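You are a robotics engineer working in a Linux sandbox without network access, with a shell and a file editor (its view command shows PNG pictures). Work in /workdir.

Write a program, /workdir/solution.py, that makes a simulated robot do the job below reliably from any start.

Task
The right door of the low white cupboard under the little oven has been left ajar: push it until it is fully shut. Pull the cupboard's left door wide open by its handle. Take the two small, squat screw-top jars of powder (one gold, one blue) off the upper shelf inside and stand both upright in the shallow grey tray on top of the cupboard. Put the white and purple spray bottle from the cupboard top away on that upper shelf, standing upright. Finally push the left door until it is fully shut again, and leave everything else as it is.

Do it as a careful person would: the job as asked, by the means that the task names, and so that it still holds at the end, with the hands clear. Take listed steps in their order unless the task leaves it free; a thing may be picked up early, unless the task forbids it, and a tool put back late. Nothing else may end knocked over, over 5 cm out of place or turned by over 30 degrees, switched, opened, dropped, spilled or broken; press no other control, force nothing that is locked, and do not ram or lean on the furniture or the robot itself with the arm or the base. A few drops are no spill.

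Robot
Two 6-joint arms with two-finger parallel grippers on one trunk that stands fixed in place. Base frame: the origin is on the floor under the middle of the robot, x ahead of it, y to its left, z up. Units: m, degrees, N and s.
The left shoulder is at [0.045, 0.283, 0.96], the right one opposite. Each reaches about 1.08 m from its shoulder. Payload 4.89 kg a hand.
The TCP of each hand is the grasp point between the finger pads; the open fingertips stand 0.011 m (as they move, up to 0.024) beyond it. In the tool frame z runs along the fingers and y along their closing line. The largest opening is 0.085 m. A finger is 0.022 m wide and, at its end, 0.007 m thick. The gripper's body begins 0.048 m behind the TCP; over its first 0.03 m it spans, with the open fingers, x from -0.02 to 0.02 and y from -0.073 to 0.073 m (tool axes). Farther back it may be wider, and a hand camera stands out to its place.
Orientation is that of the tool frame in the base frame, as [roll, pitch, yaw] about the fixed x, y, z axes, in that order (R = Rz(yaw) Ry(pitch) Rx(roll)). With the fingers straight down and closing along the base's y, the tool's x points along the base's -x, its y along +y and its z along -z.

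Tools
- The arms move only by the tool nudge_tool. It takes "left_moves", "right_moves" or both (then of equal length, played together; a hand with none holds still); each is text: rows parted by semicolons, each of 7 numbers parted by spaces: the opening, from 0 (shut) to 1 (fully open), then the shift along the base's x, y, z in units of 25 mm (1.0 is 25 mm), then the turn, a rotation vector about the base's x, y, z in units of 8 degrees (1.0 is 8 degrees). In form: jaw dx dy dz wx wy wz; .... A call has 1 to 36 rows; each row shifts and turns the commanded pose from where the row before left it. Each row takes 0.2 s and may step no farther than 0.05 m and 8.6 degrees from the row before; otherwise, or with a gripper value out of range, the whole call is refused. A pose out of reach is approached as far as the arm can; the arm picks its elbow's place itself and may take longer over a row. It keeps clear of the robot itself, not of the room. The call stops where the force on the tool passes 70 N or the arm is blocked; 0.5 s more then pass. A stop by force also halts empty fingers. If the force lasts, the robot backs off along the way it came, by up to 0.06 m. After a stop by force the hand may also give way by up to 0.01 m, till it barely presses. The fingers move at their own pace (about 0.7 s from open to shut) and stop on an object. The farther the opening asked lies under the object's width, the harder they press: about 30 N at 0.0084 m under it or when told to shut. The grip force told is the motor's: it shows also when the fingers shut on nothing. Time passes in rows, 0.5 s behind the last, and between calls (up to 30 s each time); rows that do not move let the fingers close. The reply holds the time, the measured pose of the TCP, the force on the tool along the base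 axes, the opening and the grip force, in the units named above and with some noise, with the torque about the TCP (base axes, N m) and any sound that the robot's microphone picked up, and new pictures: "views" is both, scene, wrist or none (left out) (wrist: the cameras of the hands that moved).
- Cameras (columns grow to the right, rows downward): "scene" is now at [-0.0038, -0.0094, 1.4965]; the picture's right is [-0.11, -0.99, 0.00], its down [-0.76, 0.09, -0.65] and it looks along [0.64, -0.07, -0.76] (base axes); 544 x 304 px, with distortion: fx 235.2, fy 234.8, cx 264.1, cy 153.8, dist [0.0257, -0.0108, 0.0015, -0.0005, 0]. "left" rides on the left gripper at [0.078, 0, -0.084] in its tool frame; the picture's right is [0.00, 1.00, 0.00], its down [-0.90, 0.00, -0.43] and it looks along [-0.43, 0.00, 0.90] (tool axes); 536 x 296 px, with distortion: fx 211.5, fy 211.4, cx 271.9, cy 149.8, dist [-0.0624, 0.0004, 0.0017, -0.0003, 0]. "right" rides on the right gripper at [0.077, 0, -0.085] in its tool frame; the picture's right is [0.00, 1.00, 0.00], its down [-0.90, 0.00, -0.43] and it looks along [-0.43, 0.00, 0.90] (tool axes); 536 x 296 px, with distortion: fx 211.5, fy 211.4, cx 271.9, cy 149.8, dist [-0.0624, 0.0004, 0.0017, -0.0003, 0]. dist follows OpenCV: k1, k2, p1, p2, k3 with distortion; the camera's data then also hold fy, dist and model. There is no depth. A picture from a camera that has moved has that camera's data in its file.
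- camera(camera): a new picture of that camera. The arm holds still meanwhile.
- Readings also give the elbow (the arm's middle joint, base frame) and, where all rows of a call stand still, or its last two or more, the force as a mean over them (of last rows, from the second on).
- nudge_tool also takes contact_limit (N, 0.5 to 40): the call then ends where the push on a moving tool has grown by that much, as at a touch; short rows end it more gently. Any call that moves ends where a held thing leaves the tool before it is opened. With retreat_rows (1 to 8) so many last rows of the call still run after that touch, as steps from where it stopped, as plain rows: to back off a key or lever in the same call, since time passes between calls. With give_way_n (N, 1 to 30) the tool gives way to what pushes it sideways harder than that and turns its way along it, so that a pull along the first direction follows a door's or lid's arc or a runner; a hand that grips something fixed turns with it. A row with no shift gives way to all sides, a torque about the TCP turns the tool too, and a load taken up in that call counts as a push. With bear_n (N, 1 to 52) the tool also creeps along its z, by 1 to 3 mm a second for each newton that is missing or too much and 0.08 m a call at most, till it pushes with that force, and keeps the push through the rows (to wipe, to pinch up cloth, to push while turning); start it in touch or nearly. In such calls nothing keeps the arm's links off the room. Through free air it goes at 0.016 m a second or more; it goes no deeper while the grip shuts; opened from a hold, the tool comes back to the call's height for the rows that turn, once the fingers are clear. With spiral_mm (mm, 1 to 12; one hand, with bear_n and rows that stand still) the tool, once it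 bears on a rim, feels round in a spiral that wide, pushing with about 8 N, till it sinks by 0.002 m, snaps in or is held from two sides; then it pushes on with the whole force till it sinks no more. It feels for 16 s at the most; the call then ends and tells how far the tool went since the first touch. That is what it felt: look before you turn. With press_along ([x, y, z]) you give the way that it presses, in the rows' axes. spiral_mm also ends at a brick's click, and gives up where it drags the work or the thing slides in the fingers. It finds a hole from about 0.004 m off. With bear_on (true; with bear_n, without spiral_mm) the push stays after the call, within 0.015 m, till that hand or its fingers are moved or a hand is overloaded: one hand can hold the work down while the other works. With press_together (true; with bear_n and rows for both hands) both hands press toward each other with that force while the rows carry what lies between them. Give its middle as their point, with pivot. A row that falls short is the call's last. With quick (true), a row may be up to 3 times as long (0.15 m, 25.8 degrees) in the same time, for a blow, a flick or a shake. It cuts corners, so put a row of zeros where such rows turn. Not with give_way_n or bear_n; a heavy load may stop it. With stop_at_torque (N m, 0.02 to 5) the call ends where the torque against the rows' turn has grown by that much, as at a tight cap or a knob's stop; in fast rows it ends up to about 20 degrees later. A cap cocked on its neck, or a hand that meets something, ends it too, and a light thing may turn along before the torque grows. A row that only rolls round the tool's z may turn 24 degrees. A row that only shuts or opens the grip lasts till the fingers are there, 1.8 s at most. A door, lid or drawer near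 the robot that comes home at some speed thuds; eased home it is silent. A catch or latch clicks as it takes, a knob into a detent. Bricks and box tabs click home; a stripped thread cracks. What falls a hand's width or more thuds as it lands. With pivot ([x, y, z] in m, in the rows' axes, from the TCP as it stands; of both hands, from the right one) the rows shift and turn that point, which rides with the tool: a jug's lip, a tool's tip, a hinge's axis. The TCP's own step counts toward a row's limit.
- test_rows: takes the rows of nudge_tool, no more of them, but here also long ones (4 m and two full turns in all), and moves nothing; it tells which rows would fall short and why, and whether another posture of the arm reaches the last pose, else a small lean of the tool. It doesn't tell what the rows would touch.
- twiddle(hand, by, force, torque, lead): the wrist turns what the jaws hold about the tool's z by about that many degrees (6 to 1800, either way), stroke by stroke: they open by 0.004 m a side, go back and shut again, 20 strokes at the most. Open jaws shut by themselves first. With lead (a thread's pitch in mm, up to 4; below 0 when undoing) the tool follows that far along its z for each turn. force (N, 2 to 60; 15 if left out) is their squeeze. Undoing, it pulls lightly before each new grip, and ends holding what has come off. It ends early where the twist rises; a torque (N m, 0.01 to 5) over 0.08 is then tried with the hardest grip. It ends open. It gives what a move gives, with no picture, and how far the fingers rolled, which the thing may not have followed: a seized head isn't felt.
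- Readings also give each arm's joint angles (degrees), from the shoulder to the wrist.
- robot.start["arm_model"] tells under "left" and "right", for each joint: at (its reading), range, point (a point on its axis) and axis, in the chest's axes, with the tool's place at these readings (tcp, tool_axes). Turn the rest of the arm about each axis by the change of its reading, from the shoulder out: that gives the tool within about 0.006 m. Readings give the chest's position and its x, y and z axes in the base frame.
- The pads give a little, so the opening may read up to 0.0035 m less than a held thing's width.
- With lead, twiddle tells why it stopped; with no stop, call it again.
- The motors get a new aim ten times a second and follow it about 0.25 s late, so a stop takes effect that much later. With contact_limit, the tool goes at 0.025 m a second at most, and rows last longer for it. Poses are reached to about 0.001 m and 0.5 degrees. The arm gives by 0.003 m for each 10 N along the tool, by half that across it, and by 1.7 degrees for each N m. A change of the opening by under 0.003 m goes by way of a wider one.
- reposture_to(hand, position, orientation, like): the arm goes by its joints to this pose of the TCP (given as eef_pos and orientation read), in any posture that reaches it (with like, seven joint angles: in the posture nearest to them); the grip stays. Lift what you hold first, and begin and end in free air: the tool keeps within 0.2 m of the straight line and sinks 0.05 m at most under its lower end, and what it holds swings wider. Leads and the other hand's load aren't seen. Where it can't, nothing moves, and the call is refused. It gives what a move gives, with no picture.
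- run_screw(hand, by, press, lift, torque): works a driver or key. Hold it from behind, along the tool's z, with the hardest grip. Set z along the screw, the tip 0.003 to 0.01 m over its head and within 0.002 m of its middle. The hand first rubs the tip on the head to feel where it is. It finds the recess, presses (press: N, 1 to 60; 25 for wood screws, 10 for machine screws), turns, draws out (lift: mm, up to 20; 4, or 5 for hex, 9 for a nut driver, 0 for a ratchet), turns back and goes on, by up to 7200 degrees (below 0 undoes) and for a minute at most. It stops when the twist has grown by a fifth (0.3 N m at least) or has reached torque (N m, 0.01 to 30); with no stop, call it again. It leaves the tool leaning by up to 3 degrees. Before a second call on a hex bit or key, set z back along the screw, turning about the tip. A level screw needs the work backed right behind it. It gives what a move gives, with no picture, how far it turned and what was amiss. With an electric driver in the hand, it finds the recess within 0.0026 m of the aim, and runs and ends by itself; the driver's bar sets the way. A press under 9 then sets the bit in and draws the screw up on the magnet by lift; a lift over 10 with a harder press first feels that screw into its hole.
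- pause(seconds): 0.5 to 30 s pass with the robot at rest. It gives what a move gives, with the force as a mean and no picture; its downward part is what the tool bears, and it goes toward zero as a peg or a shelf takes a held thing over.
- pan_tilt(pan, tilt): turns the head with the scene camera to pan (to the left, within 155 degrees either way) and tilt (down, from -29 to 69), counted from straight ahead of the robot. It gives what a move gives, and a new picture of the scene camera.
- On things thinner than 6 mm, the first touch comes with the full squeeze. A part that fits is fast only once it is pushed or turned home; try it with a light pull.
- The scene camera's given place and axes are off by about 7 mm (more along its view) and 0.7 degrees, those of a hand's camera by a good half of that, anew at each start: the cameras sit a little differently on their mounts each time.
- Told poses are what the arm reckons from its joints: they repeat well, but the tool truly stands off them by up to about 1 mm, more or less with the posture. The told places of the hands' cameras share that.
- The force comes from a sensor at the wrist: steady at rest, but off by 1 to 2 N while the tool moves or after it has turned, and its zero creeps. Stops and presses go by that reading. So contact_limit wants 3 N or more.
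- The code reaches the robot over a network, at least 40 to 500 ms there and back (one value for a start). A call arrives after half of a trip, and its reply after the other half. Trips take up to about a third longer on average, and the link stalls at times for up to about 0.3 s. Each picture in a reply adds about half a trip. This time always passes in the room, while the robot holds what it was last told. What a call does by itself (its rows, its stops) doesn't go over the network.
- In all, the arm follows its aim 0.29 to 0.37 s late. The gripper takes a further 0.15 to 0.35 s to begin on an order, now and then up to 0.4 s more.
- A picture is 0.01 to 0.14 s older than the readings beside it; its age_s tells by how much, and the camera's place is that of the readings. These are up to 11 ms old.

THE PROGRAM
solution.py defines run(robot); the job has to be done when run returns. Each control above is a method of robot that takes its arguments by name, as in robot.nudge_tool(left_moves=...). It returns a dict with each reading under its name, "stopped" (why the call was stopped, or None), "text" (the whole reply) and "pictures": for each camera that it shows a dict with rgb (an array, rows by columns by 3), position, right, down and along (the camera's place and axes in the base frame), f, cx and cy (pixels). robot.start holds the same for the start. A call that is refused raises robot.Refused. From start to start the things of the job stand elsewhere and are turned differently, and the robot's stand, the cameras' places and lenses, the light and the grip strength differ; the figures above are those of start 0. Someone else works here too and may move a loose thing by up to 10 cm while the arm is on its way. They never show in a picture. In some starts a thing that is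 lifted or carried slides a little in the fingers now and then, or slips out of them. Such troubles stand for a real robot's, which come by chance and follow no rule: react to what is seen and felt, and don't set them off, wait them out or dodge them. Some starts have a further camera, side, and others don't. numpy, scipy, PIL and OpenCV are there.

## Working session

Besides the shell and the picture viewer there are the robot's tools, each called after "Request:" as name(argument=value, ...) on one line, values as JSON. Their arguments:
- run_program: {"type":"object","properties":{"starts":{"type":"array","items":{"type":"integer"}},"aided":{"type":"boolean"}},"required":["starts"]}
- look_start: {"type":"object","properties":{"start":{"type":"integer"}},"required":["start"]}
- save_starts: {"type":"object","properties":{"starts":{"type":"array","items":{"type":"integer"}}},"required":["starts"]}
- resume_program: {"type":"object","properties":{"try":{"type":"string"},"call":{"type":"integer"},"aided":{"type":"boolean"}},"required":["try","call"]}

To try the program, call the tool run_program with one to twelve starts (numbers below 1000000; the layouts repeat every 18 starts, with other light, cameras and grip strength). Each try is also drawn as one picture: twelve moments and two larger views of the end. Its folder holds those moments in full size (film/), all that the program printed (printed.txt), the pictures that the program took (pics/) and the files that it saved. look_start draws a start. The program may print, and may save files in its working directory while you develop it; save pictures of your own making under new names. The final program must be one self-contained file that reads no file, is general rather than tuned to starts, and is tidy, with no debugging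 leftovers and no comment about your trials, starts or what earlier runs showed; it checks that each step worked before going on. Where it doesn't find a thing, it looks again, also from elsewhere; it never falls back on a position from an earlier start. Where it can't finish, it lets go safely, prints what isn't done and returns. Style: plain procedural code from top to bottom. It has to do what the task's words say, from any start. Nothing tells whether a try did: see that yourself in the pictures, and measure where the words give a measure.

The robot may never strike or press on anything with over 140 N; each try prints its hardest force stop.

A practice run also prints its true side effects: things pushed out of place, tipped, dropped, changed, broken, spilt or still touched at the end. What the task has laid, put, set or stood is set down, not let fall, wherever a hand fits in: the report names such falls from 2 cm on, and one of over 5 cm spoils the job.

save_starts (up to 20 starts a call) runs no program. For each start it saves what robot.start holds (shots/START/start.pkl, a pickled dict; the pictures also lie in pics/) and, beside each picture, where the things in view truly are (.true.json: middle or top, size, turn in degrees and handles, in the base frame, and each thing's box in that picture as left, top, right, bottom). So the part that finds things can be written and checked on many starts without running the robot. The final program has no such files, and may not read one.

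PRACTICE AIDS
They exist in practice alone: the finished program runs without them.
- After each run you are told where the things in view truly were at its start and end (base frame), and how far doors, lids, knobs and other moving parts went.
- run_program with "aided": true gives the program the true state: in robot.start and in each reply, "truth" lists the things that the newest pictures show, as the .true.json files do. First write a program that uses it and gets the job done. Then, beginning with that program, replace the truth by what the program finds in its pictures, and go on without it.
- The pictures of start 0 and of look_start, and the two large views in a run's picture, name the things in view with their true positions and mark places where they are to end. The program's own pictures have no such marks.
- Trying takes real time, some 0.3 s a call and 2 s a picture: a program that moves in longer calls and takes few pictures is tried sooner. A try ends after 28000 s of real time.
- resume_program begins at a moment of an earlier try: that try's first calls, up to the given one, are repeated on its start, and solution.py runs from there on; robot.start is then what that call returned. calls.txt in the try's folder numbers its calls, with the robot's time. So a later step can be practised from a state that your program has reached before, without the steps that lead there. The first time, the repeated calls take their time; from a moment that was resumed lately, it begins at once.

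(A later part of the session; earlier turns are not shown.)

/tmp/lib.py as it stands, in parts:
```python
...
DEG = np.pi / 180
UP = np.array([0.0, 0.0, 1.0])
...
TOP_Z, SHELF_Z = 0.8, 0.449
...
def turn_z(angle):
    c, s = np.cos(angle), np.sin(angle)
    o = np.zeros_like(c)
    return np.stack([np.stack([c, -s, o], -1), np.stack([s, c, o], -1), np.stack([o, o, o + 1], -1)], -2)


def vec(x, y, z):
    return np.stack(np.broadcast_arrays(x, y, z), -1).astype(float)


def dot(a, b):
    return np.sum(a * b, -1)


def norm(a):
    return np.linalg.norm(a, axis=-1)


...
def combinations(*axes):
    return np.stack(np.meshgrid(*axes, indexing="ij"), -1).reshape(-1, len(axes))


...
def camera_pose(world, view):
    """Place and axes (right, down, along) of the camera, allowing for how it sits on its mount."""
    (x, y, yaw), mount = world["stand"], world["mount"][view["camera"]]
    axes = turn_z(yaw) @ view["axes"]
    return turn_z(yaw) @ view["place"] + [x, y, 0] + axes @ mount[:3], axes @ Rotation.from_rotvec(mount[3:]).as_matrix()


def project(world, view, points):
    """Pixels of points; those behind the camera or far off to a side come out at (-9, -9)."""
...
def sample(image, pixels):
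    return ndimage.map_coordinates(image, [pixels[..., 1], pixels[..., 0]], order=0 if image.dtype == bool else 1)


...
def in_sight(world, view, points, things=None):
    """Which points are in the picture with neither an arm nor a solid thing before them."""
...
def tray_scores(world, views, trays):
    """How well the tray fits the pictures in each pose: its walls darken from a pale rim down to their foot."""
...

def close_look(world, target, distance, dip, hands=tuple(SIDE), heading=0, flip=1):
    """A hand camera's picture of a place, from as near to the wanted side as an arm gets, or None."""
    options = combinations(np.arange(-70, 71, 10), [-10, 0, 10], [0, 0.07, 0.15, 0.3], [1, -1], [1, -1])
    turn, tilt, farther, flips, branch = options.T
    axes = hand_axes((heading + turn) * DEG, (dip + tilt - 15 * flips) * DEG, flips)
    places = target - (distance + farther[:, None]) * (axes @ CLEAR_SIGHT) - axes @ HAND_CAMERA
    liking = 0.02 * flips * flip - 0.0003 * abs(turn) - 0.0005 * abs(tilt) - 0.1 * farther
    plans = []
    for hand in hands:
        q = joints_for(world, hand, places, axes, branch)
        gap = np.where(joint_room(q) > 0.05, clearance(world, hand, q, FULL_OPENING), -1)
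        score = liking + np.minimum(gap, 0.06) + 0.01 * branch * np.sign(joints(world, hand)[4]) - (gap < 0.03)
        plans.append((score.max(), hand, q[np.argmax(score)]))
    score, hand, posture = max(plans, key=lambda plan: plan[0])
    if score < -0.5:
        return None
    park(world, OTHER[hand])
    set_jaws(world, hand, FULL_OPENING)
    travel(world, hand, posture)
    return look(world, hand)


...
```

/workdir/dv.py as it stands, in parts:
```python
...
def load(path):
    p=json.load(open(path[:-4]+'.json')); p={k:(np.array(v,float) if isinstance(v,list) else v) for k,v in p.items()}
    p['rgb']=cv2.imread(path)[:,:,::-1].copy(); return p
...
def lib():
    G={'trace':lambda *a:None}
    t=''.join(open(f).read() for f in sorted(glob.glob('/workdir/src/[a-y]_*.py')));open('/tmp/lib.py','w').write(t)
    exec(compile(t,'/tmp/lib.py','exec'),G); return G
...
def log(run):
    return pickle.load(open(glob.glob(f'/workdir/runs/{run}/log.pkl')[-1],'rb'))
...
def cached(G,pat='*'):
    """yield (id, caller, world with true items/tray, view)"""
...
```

View /workdir/v/a.png

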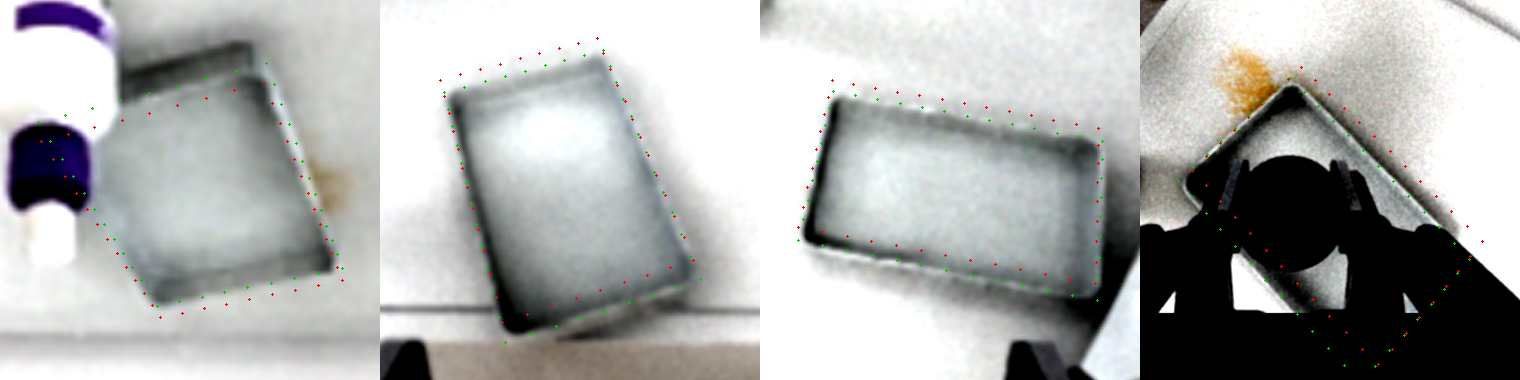

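```bash
cd /workdir && cat > t11.py <<'E'
from dv import *
import dv,time,sys,itertools
from scipy.optimize import minimize
G=lib();globals().update(G)
steps = (0.012, 0.012, 10 * DEG)
poses = combinations(np.arange(0.04, 0.45, steps[0]), np.arange(0.04, 0.44, steps[1]), np.arange(0, np.pi, steps[2]))
PR=[(-4,18,1),(-4,7,1),(-4,1.5,4),(-3,2,10),(-2,2.5,16),(-1.5,0,21),(-1.5,-3.5,21),(-1.5,-9,21)]
def probes(w,v,trays):
    side = np.repeat(np.eye(4), [7, 11, 7, 11], 0);outward = side @ turn_z(np.arange(4) * np.pi / 2)[..., 0]
    spread = np.tile(np.r_[np.linspace(-0.04, 0.04, 7), np.linspace(-0.075, 0.075, 11)], 2)
    wall = outward * [.09,.055, 0] + np.cross(UP, outward) * spread[:, None];turn = np.swapaxes(turn_z(trays[:, 2]), 1, 2)
    wall, outward = wall @ turn + vec(trays[:, :1], trays[:, 1:2], TOP_Z), outward @ turn
    solid = {"oven": w["things"]["oven"], **dict(enumerate(map(item_box, w["items"])))}
    place, L = camera_pose(w, v)[0], np.log(v["rgb"].mean(2));facing = np.sign(dot(place - wall, outward - 0.15 * UP))[..., None]
    U=np.stack([project(w,v,wall + 0.001 * ((o + t * facing) * outward + z * UP)) for o,t,z in PR],2)
    seen=in_sight(w,v,wall+.01*UP,solid)&sample(v['free'],U[:,:,2:7]).all(-1);l=sample(L,U);l=np.where(sample(v['free'],U),l,l[...,3:4])
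    return l,facing[...,0]>0,seen,(wall[..., 0] < 0.48) & (wall[..., 1] < 0.44)&(l.min(-1)>-1.2)
D=[];rng=np.random.default_rng(0)
for id_,nm,w,v in cached(G):
    if v['camera']=='scene' or camera_pose(w,v)[0][2]<.86 or ('start10' in id_ and int(id_.split(':')[1])>80): continue
    jar=any(i['kind']=='jar' and i['foot'][2]>.82 for i in w['items'])
    if not('close_look' in nm and in_sight(w,v,np.r_[w['tray'][:2],.82][None])[0] or jar and 'peek' not in nm): continue
    tr=w['tray'];c=poses[np.argsort(-tray_scores(w,[v],poses))[:400]];c=np.vstack([c,np.repeat(c[:60],5,0)+rng.normal(0,1,(300,3))*[.004,.004,.05],tr+rng.normal(0,1,(700,3))*[.012,.012,.05]])
    e=norm(c[:,:2]-tr[:2])+.06*abs(np.sin(c[:,2]-tr[2]));c=c[e>.009];c=np.vstack([tr+combinations([-.002,0,.002],[-.002,0,.002],[0]),c])
    D.append((id_,probes(w,v,c)))
pickle.dump(D,open('/tmp/D.pkl','wb'));print(len(D))
E
python3 t11.py; cat > t12.py <<'E'
import pickle,numpy as np,itertools
D=pickle.load(open('/tmp/D.pkl','rb'))
names=[(c,)+p for c in('near','far') for p in list(itertools.combinations(range(8),2))+[(3,5,6),(4,5,6),(2,5,7),(1,2,5),(0,2,5),(1,2,3),(5,6,7),(3,4,5),(2,4,5)]]
F=[]
for id_,(l,near,seen,plain) in D:
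    f=[]
    for c,*p in names:
        d=l[...,p[1]]-l[...,p[0]] if len(p)==2 else 2*l[...,p[1]]-l[...,p[0]]-l[...,p[2]]
        f.append((np.tanh(10*d)*seen*plain*(near==(c=='near'))).sum(1)/(seen.sum(1)+5))
    F.append(np.array(f,np.float32).T)
def loss(w):
    t=[]
    for f in F:
        s=f@w/max(abs(w).sum()/2,1);t.append(s[:9].max()-s[9:].max())
    t=np.array(t);return np.mean(np.log1p(np.exp(-30*(t-.03)))),t
w=np.zeros(len(names),np.float32)
w[names.index(('near',3,5))]=1;w[names.index(('far',3,5))]=1
for it in range(16):
    if abs(w).sum()>=8:
        k=min(np.nonzero(w)[0],key=lambda k:loss(w-np.sign(w[k])*np.eye(len(w),dtype='f')[k])[0]+np.random.rand()*.1);w[k]-=np.sign(w[k])
    best=min(((loss(w+s*e)[0],k,s) for k,e in enumerate(np.eye(len(w),dtype='f')) for s in(1,-1)));w[best[1]]+=best[2];t=loss(w)[1]
    if it in(1,3,5,15): print(round(best[0],3),np.percentile(t,[0,10,50]).round(2),[(names[k],int(w[k])) for k in np.nonzero(w)[0]])
print([(D[k][0][9:],round(float(t[k]),2)) for k in np.argsort(t)[:8]])
E
python3 t12.py
```

```text
54
0.539 [-0.17 -0.01  0.13] [(('near', 3, 5), 1), (('near', 5, 6), -1), (('far', 0, 4), -1), (('far', 3, 5), 1)]
0.466 [-0.1  -0.01  0.12] [(('near', 3, 5), 1), (('near', 5, 6), -1), (('near', 5, 6, 7), -1), (('far', 0, 1), -1), (('far', 0, 4), -1), (('far', 3, 5), 1)]
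0.4 [-0.1   0.    0.13] [(('near', 3, 5), 1), (('near', 5, 6), -1), (('near', 4, 5, 6), 1), (('near', 5, 6, 7), -1), (('far', 0, 1), -1), (('far', 0, 4), -1), (('far', 3, 5), 2)]
0.346 [-0.1   0.02  0.12] [(('near', 1, 6), -1), (('near', 5, 6), -1), (('near', 4, 5, 6), 1), (('near', 1, 2, 3), -1), (('far', 0, 1), -1), (('far', 0, 4), -1), (('far', 3, 5), 2)]
[('10:79', -0.1), ('10:74', -0.09), ('10:69', -0.08), ('40:90', -0.0), ('3:10', 0.02), ('21:65', 0.02), ('21:8', 0.03), ('40:85', 0.04)]
```

```bash
cd /workdir && wc -l src/*.py && cat src/a_model.py src/c_seeing.py
```

```text
  262 src/a_model.py
  226 src/b_motion.py
  180 src/c_pictures.py
  205 src/c_seeing.py
  128 src/d_doors.py
  241 src/e_things.py
  124 src/f_job.py
   58 src/z_explore.py
   30 src/z_log.py
 1454 total
"""Swap two jars in a cupboard for a spray bottle, and leave both its doors shut.

All places are in the room frame: its origin is on the floor under the middle of the shut doors' front,
x runs into the cupboard, y to the left and z up. Lengths are in m and angles in radians unless named.
"""
import cv2
import numpy as np
from scipy import ndimage
from scipy.optimize import least_squares
from scipy.spatial.transform import Rotation, Slerp

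DEG = np.pi / 180
UP = np.array([0.0, 0.0, 1.0])
SIDE = {"left": 1, "right": -1}
OTHER = {"left": "right", "right": "left"}

# The furniture, as boxes (x0, x1, y0, y1, z0, z1).
TOP_Z, SHELF_Z = 0.8, 0.449
FURNITURE = {
    "floor": (-4, 1, -1, 4, -1, 0),
    "back wall": (0.5, 1, -1, 4, 0, 3),
    "side wall": (-4, 1, -1, -0.7, 0, 3),
    "wall shelf": (0.3, 0.5, -0.5, 0.6, 1.22, 1.7),
    "top": (0.02, 0.5, -0.45, 0.45, 0.78, TOP_Z),
    "left side": (0.02, 0.5, 0.43, 0.45, 0, TOP_Z),
    "right side": (0.02, 0.5, -0.45, -0.43, 0, TOP_Z),
    "shelf": (0.025, 0.5, -0.43, 0.43, 0.43, SHELF_Z),
    "goggles": (0.03, 0.25, -0.43, -0.01, SHELF_Z, 0.53),
    "gloves": (0.25, 0.42, -0.43, 0.04, SHELF_Z, 0.47),
    "plinth": (0.02, 0.5, -0.45, 0.45, 0, 0.1),
    "oven": (0.12, 0.44, -0.43, 0.017, TOP_Z, 1.062),
    "oven door": (0.102, 0.12, -0.35, 0.006, 0.823, 1.058),
    "oven handle": (0.055, 0.11, -0.32, -0.02, 1.02, 1.055),
    "oven dials": (0.075, 0.11, -0.42, -0.36, 0.87, 1.02),
    "plug": (0.44, 0.5, 0.0, 0.19, TOP_Z, 1.06),
    "desk": (-0.35, 0.45, 0.55, 2.4, 0.72, 0.75),
    "drawers": (-0.35, 0.45, 0.57, 1.15, 0, 0.72),
    "glue gun": (-0.33, 0.2, 0.58, 1.0, 0.75, 0.79),
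    "desk things": (-0.3, 0.45, 0.98, 2.4, 0.75, 1.0),
    "degasser": (0.15, 0.5, 0.62, 0.96, 0.75, 1.11),
}
AIRY = ("wall shelf", "goggles", "gloves", "oven handle", "oven dials", "plug", "glue gun", "desk things", "degasser",
        "left handle", "right handle", "loose stuff", "unseen doors")
# What shows as wood (0), dark (1) or pale (2).
SURFACES = [(0, FURNITURE["floor"]), (2, FURNITURE["back wall"]), (2, FURNITURE["side wall"]), (2, FURNITURE["desk"]),
            (2, (0, 0.5, -0.45, 0.45, 0.05, TOP_Z)), (2, FURNITURE["oven"]), (1, FURNITURE["oven door"]),
            (1, (-0.3, 0.3, 0.62, 1.05, 0, 0.68)), (1, (0.17, 0.45, 0.64, 0.94, 0.75, 1.1))]
# Straight edges: both ends, the way to the paler side (none for a dark joint), the side that they show from,
# and the doors that have to be shut for it.
EDGES = [
    ((0.018, 0.02, TOP_Z), (0.018, 0.43, TOP_Z), (0, 0, 0), (0, 0, 1), ["left"]),
    ((0.018, -0.02, TOP_Z), (0.018, -0.43, TOP_Z), (0, 0, 0), (0, 0, 1), ["right"]),
    ((0, 0, 0.1), (0, 0, 0.78), (0, 0, 0), (-1, 0, 0), ["left", "right"]),
    ((0, 0.03, 0.084), (0, 0.43, 0.084), (0, 0, 1), (-1, 0, 0), ["left"]),
    ((0, -0.03, 0.084), (0, -0.43, 0.084), (0, 0, 1), (-1, 0, 0), ["right"]),
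    ((0, 0.448, 0.1), (0, 0.448, 0.78), (0, -1, 0), (0, -1, 0), ["left"]),
    ((0.03, 0.45, TOP_Z), (0.48, 0.45, TOP_Z), (0, -1, 0), (0, -1, 0), []),
    ((-0.33, 0.55, 0.75), (0.43, 0.55, 0.75), (0, 1, 0), (0, 0, 1), []),
    ((-0.352, 0.57, 0.734), (-0.352, 1.2, 0.734), (1, 0, 0), (0, 0, 1), []),
    ((0.104, -0.01, 0.823), (0.104, -0.33, 0.823), (0, 0, -1), (-1, 0, 0), []),
    ((0.115, -0.01, 1.057), (0.115, -0.33, 1.057), (1, 0, 0), (0, 0, 1), []),
    ((0.116, 0.005, 0.84), (0.116, 0.005, 1.045), (1, 0, 0), (0.2, 1, 0), []),
    ((0.104, 0.005, 0.84), (0.104, 0.005, 1.045), (0, 1, 0), (0, -1, 0), []),
    ((0.104, -0.35, 0.84), (0.104, -0.35, 1.045), (0, -1, 0), (0, 1, 0), []),
]
HINGE_Y, DOOR_WIDTH, DOOR_THICK, DOOR_LOW, DOOR_HIGH = 0.4485, 0.447, 0.018, 0.083, 0.798
WIDE_OPEN = 78 * DEG
HANDLE_ALONG, HANDLE_OUT, HANDLE_Z, HANDLE_HALF, HANDLE_RADIUS = 0.402, 0.038, 0.67, 0.08, 0.006

# The loose things. A hold is the height of the grasp over the foot, a pitch how far the fingers then dip.
TRAY_LENGTH, TRAY_WIDTH, TRAY_HEIGHT, TRAY_FLOOR = 0.18, 0.11, 0.022, 0.002
KINDS = {
    "jar": {"radius": 0.021, "height": 0.0465, "cap": (0.0202, 0.0305, 0.046), "hold": 0.029,
            "pitches": (30, 34, 39, 45, 54, 64, 75), "best pitch": 45},
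    "bottle": {"radius": 0.022, "height": 0.162, "cap": (0.0123, 0.12, 0.139), "hold": 0.072,
               "pitches": (4, 12, 20, 26, 32, 40), "best pitch": 16},
}
# Where things are looked for: an area (x0, x1, y0, y1, z), and the aim, distance and dip of a hand camera.
SEARCH_AREAS = [((0.0, 0.48, -0.05, 0.46, TOP_Z), (0.2, 0.24, 0.83), 0.42, 55),
                ((0.02, 0.45, -0.05, 0.42, SHELF_Z), (0.12, 0.2, 0.47), 0.3, 38)]

# The arms.
SHOULDER = np.array([0.06, 0.42, 0.96])
UPPER_ARM, FOREARM, WRIST_OFFSET, WRIST_LINK, TOOL_LENGTH = 0.425, 0.392, 0.134, 0.1, 0.242
JOINT_LOW = np.array([-165, -60, 7, -62, -164, -172]) * DEG
JOINT_HIGH = np.array([165, 109, 160, 269, 164, 172]) * DEG
LEAST_WRIST_BEND = 15 * DEG
RAISED = np.array([0, -25, 70, 45, 90, 0]) * DEG
GIVE = 0.00015  # m for each N across the tool
FULL_OPENING, HANDLE_JAWS, LOOSE_JAWS, HELD_JAWS, RELEASE_JAWS = 0.085, 0.04, 0.024, 0.043, 0.06
APPROACH, LIFT = 0.08, 0.06
TRUNK = {"beam": (-0.13, 0.17, -0.55, 0.55, 0.75, 0.8), "post": (-0.1, 0.1, -0.1, 0.1, 0, 0.8),
         "head": (-0.15, 0.04, -0.08, 0.08, 0.8, 1.58)}

# The cameras, and how far each may sit off its told pose: three shifts and three turns.
HEAD_Z = 1.5
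HAND_CAMERA, CLEAR_SIGHT = np.array([0.078, 0, -0.084]), np.array([-0.26, 0, 0.966])
MOUNT_PLAY = {name: share * np.array([0.004, 0.004, 0.011, 0.4 * DEG, 0.4 * DEG, 0.4 * DEG])
              for name, share in (("scene", 1), ("left", 0.6), ("right", 0.6))}


class Failed(Exception):
    """A step could not be done."""


# ---------------------------------------------------------------- geometry

def turn_z(angle):
    c, s = np.cos(angle), np.sin(angle)
    o = np.zeros_like(c)
    return np.stack([np.stack([c, -s, o], -1), np.stack([s, c, o], -1), np.stack([o, o, o + 1], -1)], -2)


def vec(x, y, z):
    return np.stack(np.broadcast_arrays(x, y, z), -1).astype(float)


def dot(a, b):
    return np.sum(a * b, -1)


def norm(a):
    return np.linalg.norm(a, axis=-1)


def unit(a):
    return a / (norm(a)[..., None] + 1e-12)


def wrap(angle):
    return (angle + np.pi) % (2 * np.pi) - np.pi


def combinations(*axes):
    return np.stack(np.meshgrid(*axes, indexing="ij"), -1).reshape(-1, len(axes))


def hand_axes(yaw, pitch, flip):
    """Tool axes for fingers that head along yaw, dip by pitch and close level; flip 1 has the camera on top."""
    yaw, pitch, flip = np.broadcast_arrays(yaw, pitch, flip)
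    z = vec(np.cos(yaw) * np.cos(pitch), np.sin(yaw) * np.cos(pitch), -np.sin(pitch))
    y = vec(np.sin(yaw) * flip, -np.cos(yaw) * flip, 0)
    return np.stack([np.cross(y, z), y, z], -1)


def door_point(door, angle, along, out, z):
    """The point so far along a door from its hinge and so far out of its front, with the door open by angle."""
    s, c = np.sin(angle), np.cos(angle)
    return vec(-along * s - out * c, SIDE[door] * (HINGE_Y - along * c + out * s), z)


def box(limits, origin=(0, 0), yaw=0.0, rounding=0.0):
    """A box as (centre, half sizes, yaw, radius of its upright edges), from its limits in a moved frame."""
    limits = np.reshape(limits, (3, 2))
    centre = turn_z(yaw) @ limits.mean(1) + [origin[0], origin[1], 0]
    return np.r_[centre, abs(limits[:, 1] - limits[:, 0]) / 2, yaw, rounding]


def door_boxes(door, angle):
    s = SIDE[door]
    leaf = (0, DOOR_THICK, 0, -s * DOOR_WIDTH, DOOR_LOW, DOOR_HIGH)
    handle = (-HANDLE_OUT - HANDLE_RADIUS, 0, -s * HANDLE_ALONG - HANDLE_RADIUS, -s * HANDLE_ALONG + HANDLE_RADIUS,
              HANDLE_Z - HANDLE_HALF, HANDLE_Z + HANDLE_HALF)
    return {door + " door": box(leaf, (0, s * HINGE_Y), -s * angle),
            door + " handle": box(handle, (0, s * HINGE_Y), -s * angle)}


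def box_distance(points, b):
    def beyond(u, v):
        return np.sqrt(np.maximum(u, 0) ** 2 + np.maximum(v, 0) ** 2) + np.minimum(np.maximum(u, v), 0)

    x, y, z = points[..., 0] - b[0], points[..., 1] - b[1], points[..., 2] - b[2]
    if b[6]:
        x, y = x * np.cos(b[6]) + y * np.sin(b[6]), y * np.cos(b[6]) - x * np.sin(b[6])
    return beyond(beyond(abs(x) - b[3] + b[7], abs(y) - b[4] + b[7]) - b[7], abs(z) - b[5])


# ---------------------------------------------------------------- the arms

def shoulder(world, hand):
    x, y, yaw = world["stand"]
    return turn_z(yaw) @ (SHOULDER * [1, SIDE[hand], 1]) + [x, y, 0]


def link_axes(world, hand, q):
    """Directions of the wrist's offset, upper arm, forearm and wrist link, and the tool's x, y and z."""
    s = SIDE[hand]
    heading = world["stand"][2] - s * q[..., 0]
    ahead, aside = vec(np.cos(heading), np.sin(heading), 0), s * vec(np.sin(heading), -np.cos(heading), 0)
    wrist = q[..., 1:2] + q[..., 2:3] - q[..., 3:4] + np.pi / 2
    upper, fore, link, across = (ahead * np.sin(a) + UP * np.cos(a)
                                 for a in (q[..., 1:2], q[..., 1:2] + q[..., 2:3], wrist, wrist + np.pi / 2))
    z = aside * np.cos(q[..., 4:5]) + across * np.sin(q[..., 4:5])
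    x = s * np.cross(z, link) * np.sin(q[..., 5:6]) - link * np.cos(q[..., 5:6])
    return np.stack([aside, upper, fore, link, x, np.cross(z, x), z], -2)


def tool_pose(world, hand, q):
    axes = link_axes(world, hand, q)
    lengths = np.array([WRIST_OFFSET, UPPER_ARM, FOREARM, WRIST_LINK, 0, 0, TOOL_LENGTH])
    return shoulder(world, hand) + lengths @ axes, np.swapaxes(axes[..., 4:, :], -1, -2)


def joints_for(world, hand, place, axes, branch):
    """Joint angles for tool poses, with the wrist bent to one side (branch 1) or the other (-1).

    Poses out of reach give angles outside the joints' ranges.
    """
    s = SIDE[hand]
    x, z = axes[..., 0], axes[..., 2]
    centre = place - TOOL_LENGTH * z - shoulder(world, hand)
    radius = np.maximum(norm(centre[..., :2]), WRIST_OFFSET)
    heading = np.arctan2(centre[..., 1], centre[..., 0]) + s * np.arcsin(WRIST_OFFSET / radius)
    ahead, aside = vec(np.cos(heading), np.sin(heading), 0), s * vec(np.sin(heading), -np.cos(heading), 0)
    wrist = np.arctan2(-branch * z[..., 2], branch * dot(z, ahead))
    link = ahead * np.sin(wrist)[..., None] + UP * np.cos(wrist)[..., None]
    out, high = dot(centre, ahead) - WRIST_LINK * np.sin(wrist), centre[..., 2] - WRIST_LINK * np.cos(wrist)
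    bend = (out ** 2 + high ** 2 - UPPER_ARM ** 2 - FOREARM ** 2) / (2 * UPPER_ARM * FOREARM)
    elbow = np.arccos(np.clip(bend, -1, 1))
    lift = np.arctan2(out, high) - np.arctan2(FOREARM * np.sin(elbow), UPPER_ARM + FOREARM * np.cos(elbow))
    middle = (JOINT_LOW[3] + JOINT_HIGH[3]) / 2
    return np.stack([wrap(s * (world["stand"][2] - heading)), wrap(lift), elbow,
                     wrap(lift + elbow + np.pi / 2 - wrist - middle) + middle,
                     branch * np.arccos(np.clip(dot(z, aside), -1, 1)),
                     np.arctan2(s * dot(x, np.cross(z, link)), -dot(x, link))], -1)


def joint_room(q):
    """How far a posture is from the joints' limits and from singular postures; below 0 it is barred."""
    wrist = q[..., 1] + q[..., 2] - q[..., 3] + np.pi / 2
    out = UPPER_ARM * np.sin(q[..., 1]) + FOREARM * np.sin(q[..., 1] + q[..., 2]) + WRIST_LINK * np.sin(wrist)
    return np.min([(q - JOINT_LOW).min(-1), (JOINT_HIGH - q).min(-1), 4 * (out - 0.08),
                   abs(q[..., 4]) - LEAST_WRIST_BEND], 0)


def body_balls(opening, load=()):
    """Balls that cover an arm and its load: their weights on the link axes, radii and part names."""
    balls = [([0.138, t, 0, 0, 0, 0, 0], 0.078, "upper") for t in np.linspace(0, 0.36, 7)]
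    balls += [([t, UPPER_ARM, 0, 0, 0, 0, 0], 0.078, "upper") for t in (0.02, 0.085, 0.15)]
    balls += [([0.007, UPPER_ARM, t, 0, 0, 0, 0], 0.066, "fore") for t in np.linspace(0.06, FOREARM, 9)]
    balls += [([t, UPPER_ARM, FOREARM, 0, 0, 0, 0], 0.047, "wrist") for t in (0.056, 0.092)]
    balls += [([WRIST_OFFSET, UPPER_ARM, FOREARM, t, 0, 0, 0], 0.047, "wrist") for t in (-0.023, 0.018, 0.059)]
    half = opening / 2
    reach = np.sqrt(0.0575 ** 2 - (half - 0.0055) ** 2) - 0.044
    tool = [(0, 0, z, 0.047, "wrist") for z in (-0.265, -0.225, -0.185)]
    tool += [(0, 0, -0.145, 0.047, "palm"), (0, 0, -0.11, 0.046, "palm"), (0.05, 0, -0.115, 0.02, "palm"),
             (-0.036, 0, -0.115, 0.028, "palm"), (0.083, 0, -0.095, 0.027, "palm")]
    for s in (1, -1):
        tool += [(0, s * 0.022, -0.08, 0.025, "palm"), (0, s * (0.046 + 0.2 * half), 1.5 * reach - 0.083, 0.018, "palm"),
                 (0, s * (0.032 + 0.6 * half), reach - 0.058, 0.017, "palm"),
                 (0, s * (0.012 + 0.55 * half), reach - 0.058, 0.021, "finger")]
        for t in (1, -1):
            tool += [(t * 0.008, s * (half + 0.004), reach + 0.008, 0.0048, "tip"),
                     (t * 0.007, s * (half + 0.004), reach - 0.004, 0.006, "tip"),
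                     (t * 0.005, s * (half + 0.008), reach - 0.018, 0.009, "finger"),
                     (t * 0.009, s * (half + 0.010), reach - 0.033, 0.011, "finger"),
                     (t * 0.004, s * (half + 0.023), reach - 0.039, 0.011, "finger")]
    tool += [(*ball, "load") for ball in load]
    balls += [([WRIST_OFFSET, UPPER_ARM, FOREARM, WRIST_LINK, x, y, TOOL_LENGTH + z], r, part)
              for x, y, z, r, part in tool]
    return tuple(np.array(column) for column in zip(*balls))



# ---------------------------------------------------------------- finding things in pictures

def door_angle(world, view, door):
    """The angle at which a door's outline and plain face fit a picture, or None where none does."""
    red, green, blue = np.log(view["rgb"]).transpose(2, 0, 1)
    slopes = [ndimage.gaussian_filter((green + blue) / 2, 0.8, order=order) for order in ((0, 1), (1, 0))]
    marked = (np.hypot(*slopes) > 0.03) | (ndimage.gaussian_filter(red - blue, 1.5) > 0.4)
    solid = {name: thing for name, thing in world["things"].items() if name != door + " door"}
    angles = np.arange(0, 110, 0.25)[:, None] * DEG
    along, z = combinations(np.linspace(0.04, 0.36, 9), np.linspace(0.13, 0.75, 60)).T
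    face = door_point(door, angles, along, -DOOR_THICK / 2, z)
    score = -2 * (sample(marked, project(world, view, face)) & in_sight(world, view, face, solid)).mean(1)
    score *= np.minimum(np.ptp(project(world, view, face[:, 30::60])[..., 0], axis=1) / 30, 1) ** 2
    for start, end in [((0.1, DOOR_HIGH), (0.44, DOOR_HIGH)), ((0.1, DOOR_LOW), (0.44, DOOR_LOW)),
                       ((DOOR_WIDTH, 0.1), (DOOR_WIDTH, 0.78))]:
        along, z = np.linspace(start, end, 30).T
        for out in (0, -DOOR_THICK):
            points = door_point(door, angles, along, out, z)
            pixels, across = across_edges(world, view, points, points[:, -1:] - points[:, :1])
            slope = np.stack([sample(image, pixels) for image in slopes], -1)
            edge = np.maximum(abs(dot(slope, across)) - 2 * abs(dot(slope[..., ::-1] * [1, -1], across)), 0)
            score += np.where(in_sight(world, view, points, solid), edge / (edge + 0.02), 0.1).mean(1) / 6
    angle = angles[np.argmax(score), 0]
    return None if score.max() < 0.25 else angle if angle > 5 * DEG else 0.0


def contrast(view, image, inner, outer, seen):
    """How much higher an image is at the inner pixels than at the outer ones, and whether both show."""
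    seen = seen & sample(view["free"], inner) & sample(view["free"], outer)
    return np.stack([np.tanh(sample(image, inner) - sample(image, outer)) * seen, seen])


def tray_scores(world, views, trays):
    """How well the tray fits the pictures in each pose: its walls darken from a pale rim down to their foot."""
    side = np.repeat(np.eye(4), [7, 11, 7, 11], 0)
    outward = side @ turn_z(np.arange(4) * np.pi / 2)[..., 0]
    spread = np.tile(np.r_[np.linspace(-0.04, 0.04, 7), np.linspace(-0.075, 0.075, 11)], 2)
    wall = outward * [TRAY_LENGTH / 2, TRAY_WIDTH / 2, 0] + np.cross(UP, outward) * spread[:, None]
    turn = np.swapaxes(turn_z(trays[:, 2]), 1, 2)
    wall, outward = wall @ turn + vec(trays[:, :1], trays[:, 1:2], TOP_Z), outward @ turn
    solid = {"oven": world["things"]["oven"], **dict(enumerate(map(item_box, world["items"])))}
    total = 0
    for view in views:
        place, shade = camera_pose(world, view)[0], -6 * np.log(view["rgb"].mean(2))
        facing = np.sign(dot(place - wall, outward - 0.15 * UP))[..., None]
        ground, foot, upper, rim, beyond = (
            project(world, view, wall + 0.001 * ((out + toward * facing) * outward + z * UP))
            for out, toward, z in [(-4, 16, 1), (-4, 1.5, 4), (-2, 2.5, 13), (-1, 0, 21), (-1, -8, 21)])
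        seen = in_sight(world, view, wall + 0.01 * UP, solid)
        plain = (wall[..., 0] < 0.48) & (wall[..., 1] < 0.44) & (sample(shade, foot) < 7)
        for darker, paler in [(foot, ground), (foot, rim), (upper, rim), (foot, beyond)]:
            total += (contrast(view, shade, darker, paler, seen) * [plain, seen]) @ side
    fit = total[0].sum(1) / (total[1].sum(1) + 20)
    worst_side = ((total[0] + 6 * fit[:, None]) / (total[1] + 6)).min(1)
    return 0.6 * fit + 0.4 * worst_side - (box_distance(wall + 0.1 * UP, solid["oven"]).min(1) < -0.01)


def cap_scores(world, views, kind, feet, axes):
    """How well a jar's black lid or the bottle's purple collar fits the pictures, for each foot and axis."""
    radius, low, high = KINDS[kind]["cap"]
    centres = feet + (low + high) / 2 * axes
    far_rim = np.array([100, 120, 140, 160, 180] if kind == "jar" else [100, 115])
    round_cap = np.r_[far_rim, -far_rim, np.linspace(-80, 80, 7), 88, -88][:, None] * DEG
    along_cap = np.r_[[1] * 2 * len(far_rim), [-1] * 7, 0, 0][:, None] * (high - low) / 2
    solid = {name: thing for name, thing in world["things"].items() if not name.startswith("loose")}
    total = 0
    for view in views:
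        red, green, blue = np.log(view["rgb"] + 0.05).transpose(2, 0, 1)
        image = 2.5 * np.minimum(1.5 * (red - green), blue - green) if kind == "bottle" else -np.maximum(red, blue)
        to_camera = camera_pose(world, view)[0] - centres
        side = unit(np.cross(axes, to_camera))[:, None]
        near_end = (axes * np.sign(dot(axes, to_camera))[:, None])[:, None]
        outline = radius * (side * np.sin(round_cap) + np.cross(side, axes[:, None]) * np.cos(round_cap))
        middle = project(world, view, centres)[:, None]
        spokes = project(world, view, centres[:, None] + outline + near_end * along_cap) - middle
        seen = in_sight(world, view, centres, solid)[:, None]
        for share in (0.1, 0.4):
            reach = share * spokes + unit(spokes)
            total += contrast(view, image, middle + spokes - reach, middle + spokes + reach, seen)
    fit = total[0].mean(1) / (total[1].mean(1) + 0.3)
    uneven = abs(total[0] - fit[:, None] * total[1]).mean(1) / (total[1].mean(1) + 1e-9)
    return fit - 0.7 * uneven


def spot_tray(world, views):
    """The tray's pose (x, y, yaw) on the cupboard top, or None where the pictures do not show it."""
    steps = (0.012, 0.012, 10 * DEG)
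    poses = combinations(np.arange(0.04, 0.45, steps[0]), np.arange(0.04, 0.44, steps[1]), np.arange(0, np.pi, steps[2]))
    tray, score = best_fit(lambda trays: tray_scores(world, views, trays), poses, steps)
    trace("tray", tray, score)
    return tray if score > 0.33 else None


def same_tray(a, b):
    return norm(a[:2] - b[:2]) + 0.06 * abs(np.sin(a[2] - b[2])) < 0.012


def spot_item(world, views, kind, area, others=()):
    """A jar or bottle, not among the others, that stands in an area (x0, x1, y0, y1, z), or None."""
    def score_of(places):
        feet = vec(*places.T, area[4])
        taken = np.any([norm(feet - item["foot"]) < 0.035 for item in others], 0)
        return cap_scores(world, views, kind, feet, UP + 0 * feet) - taken

    places = combinations(np.arange(area[0], area[1], 0.005), np.arange(area[2], area[3], 0.005))
    place, score = best_fit(score_of, places, (0.005, 0.005))
    trace(kind, views[-1]["camera"], np.r_[place, area[4]], score)
    enough = 0.1 if kind == "bottle" and views[-1]["camera"] == "scene" else 0.3
    return {"kind": kind, "foot": np.r_[place, area[4]], "axis": UP} if score > enough else None


def spot_again(world, view, item, reach):
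    """A thing as a new picture shows it, or None where it is not within reach of its last place."""
    x, y, z = item["foot"]
    found = spot_item(world, [view], item["kind"], (x - 0.02, x + 0.021, y - 0.02, y + 0.021, z))
    return found if found and norm(found["foot"] - item["foot"]) < reach else None


def close_look(world, target, distance, dip, hands=tuple(SIDE), heading=0, flip=1):
    """A hand camera's picture of a place, from as near to the wanted side as an arm gets, or None."""
    options = combinations(np.arange(-70, 71, 10), [-10, 0, 10], [0, 0.07, 0.15, 0.3], [1, -1], [1, -1])
    turn, tilt, farther, flips, branch = options.T
    axes = hand_axes((heading + turn) * DEG, (dip + tilt - 15 * flips) * DEG, flips)
    places = target - (distance + farther[:, None]) * (axes @ CLEAR_SIGHT) - axes @ HAND_CAMERA
    liking = 0.02 * flips * flip - 0.0003 * abs(turn) - 0.0005 * abs(tilt) - 0.1 * farther
    plans = []
    for hand in hands:
        q = joints_for(world, hand, places, axes, branch)
        gap = np.where(joint_room(q) > 0.05, clearance(world, hand, q, FULL_OPENING), -1)
        score = liking + np.minimum(gap, 0.06) + 0.01 * branch * np.sign(joints(world, hand)[4]) - (gap < 0.03)
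        plans.append((score.max(), hand, q[np.argmax(score)]))
    score, hand, posture = max(plans, key=lambda plan: plan[0])
    if score < -0.5:
        return None
    park(world, OTHER[hand])
    set_jaws(world, hand, FULL_OPENING)
    travel(world, hand, posture)
    return look(world, hand)


def overview(world):
    """The head's picture of the cupboard, with both arms out of the way; it keeps the doors' angles up to date."""
    for hand in SIDE:
        park(world, hand)
    view = head_look(world)
    for door in SIDE:
        angle = door_angle(world, view, door)
        trace(door, "door", angle and angle / DEG)
        if angle is not None and (door not in world["angle"] or abs(angle - world["angle"][door]) > (2 if angle else 6) * DEG):
            note_door(world, door, angle)
    return view


def find_cupboard(world):
    """Raise both arms, look round for the cupboard, and measure its place and its doors with all three cameras."""
    for hand in SIDE if not world["rest"] else ():
        go_along(world, hand, np.linspace(joints(world, hand), RAISED, 20))
    pan, views = world["reply"]["head pan, tilt"][0], []
    for turn in (0, 50, -50, 100, -100):
        views.append(turn_head(world, pan + turn, 42))
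        world["stand"], world["views"] = guess_stand(world, views)[0], []
        world["mount"] = {camera: np.zeros(6) for camera in MOUNT_PLAY}
        if fit_stand(world, head_look(world), (10, 6, 4, 2)) > 60:
            break
    else:
        raise Failed("the cupboard is not to be seen")
    world["things"]["unseen doors"] = box((-0.3, 0.02, -0.45, 0.45, DOOR_LOW, DOOR_HIGH))
    fit_stand(world, overview(world), (6, 4, 2))
    for door in set(SIDE) - set(world["angle"]):
        view = close_look(world, (-0.1, 0.2 * SIDE[door], 0.6), 0.7, 50)
        angle = view and door_angle(world, view, door)
        if angle is None:
            raise Failed(f"the {door} door is not to be seen")
        note_door(world, door, angle)
    del world["things"]["unseen doors"]
    for hand in SIDE:
        for flip in (-1, 1):
            view = close_look(world, (0.12, 0.22, TOP_Z), 0.42, 52, [hand], flip=flip)
            if view:
                fit_stand(world, view, (10, 5, 2))
                trace("stand", world["stand"])


def take_stock(world, jars=2):
    """See that the tray, the bottle and so many jars are where they were last seen, or else find them anew."""
    view = overview(world)
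    wanted = {"bottle": 1, "jar": jars}
    if len(world["items"]) > jars and all(spot_again(world, view, item, 0.015) for item in world["items"]):
        return
    items, tray = [], None
    for heading in (0, 35, -35):
        for area, target, distance, dip in SEARCH_AREAS:
            view = close_look(world, target, distance, dip, heading=heading)
            for kind in wanted if view else ():
                while wanted[kind] and (item := spot_item(world, [view], kind, area, items)):
                    items.append(item)
                    wanted[kind] -= 1
            if view and tray is None and area[4] == TOP_Z:
                tray = spot_tray({**world, "items": items}, [view])
            if tray is not None and not any(wanted.values()):
                world["items"], world["tray"] = items, tray
                return note_loose_things(world)
    raise Failed("not found: " + ", ".join([kind for kind in wanted if wanted[kind]] + ["tray"] * (tray is None)))
```

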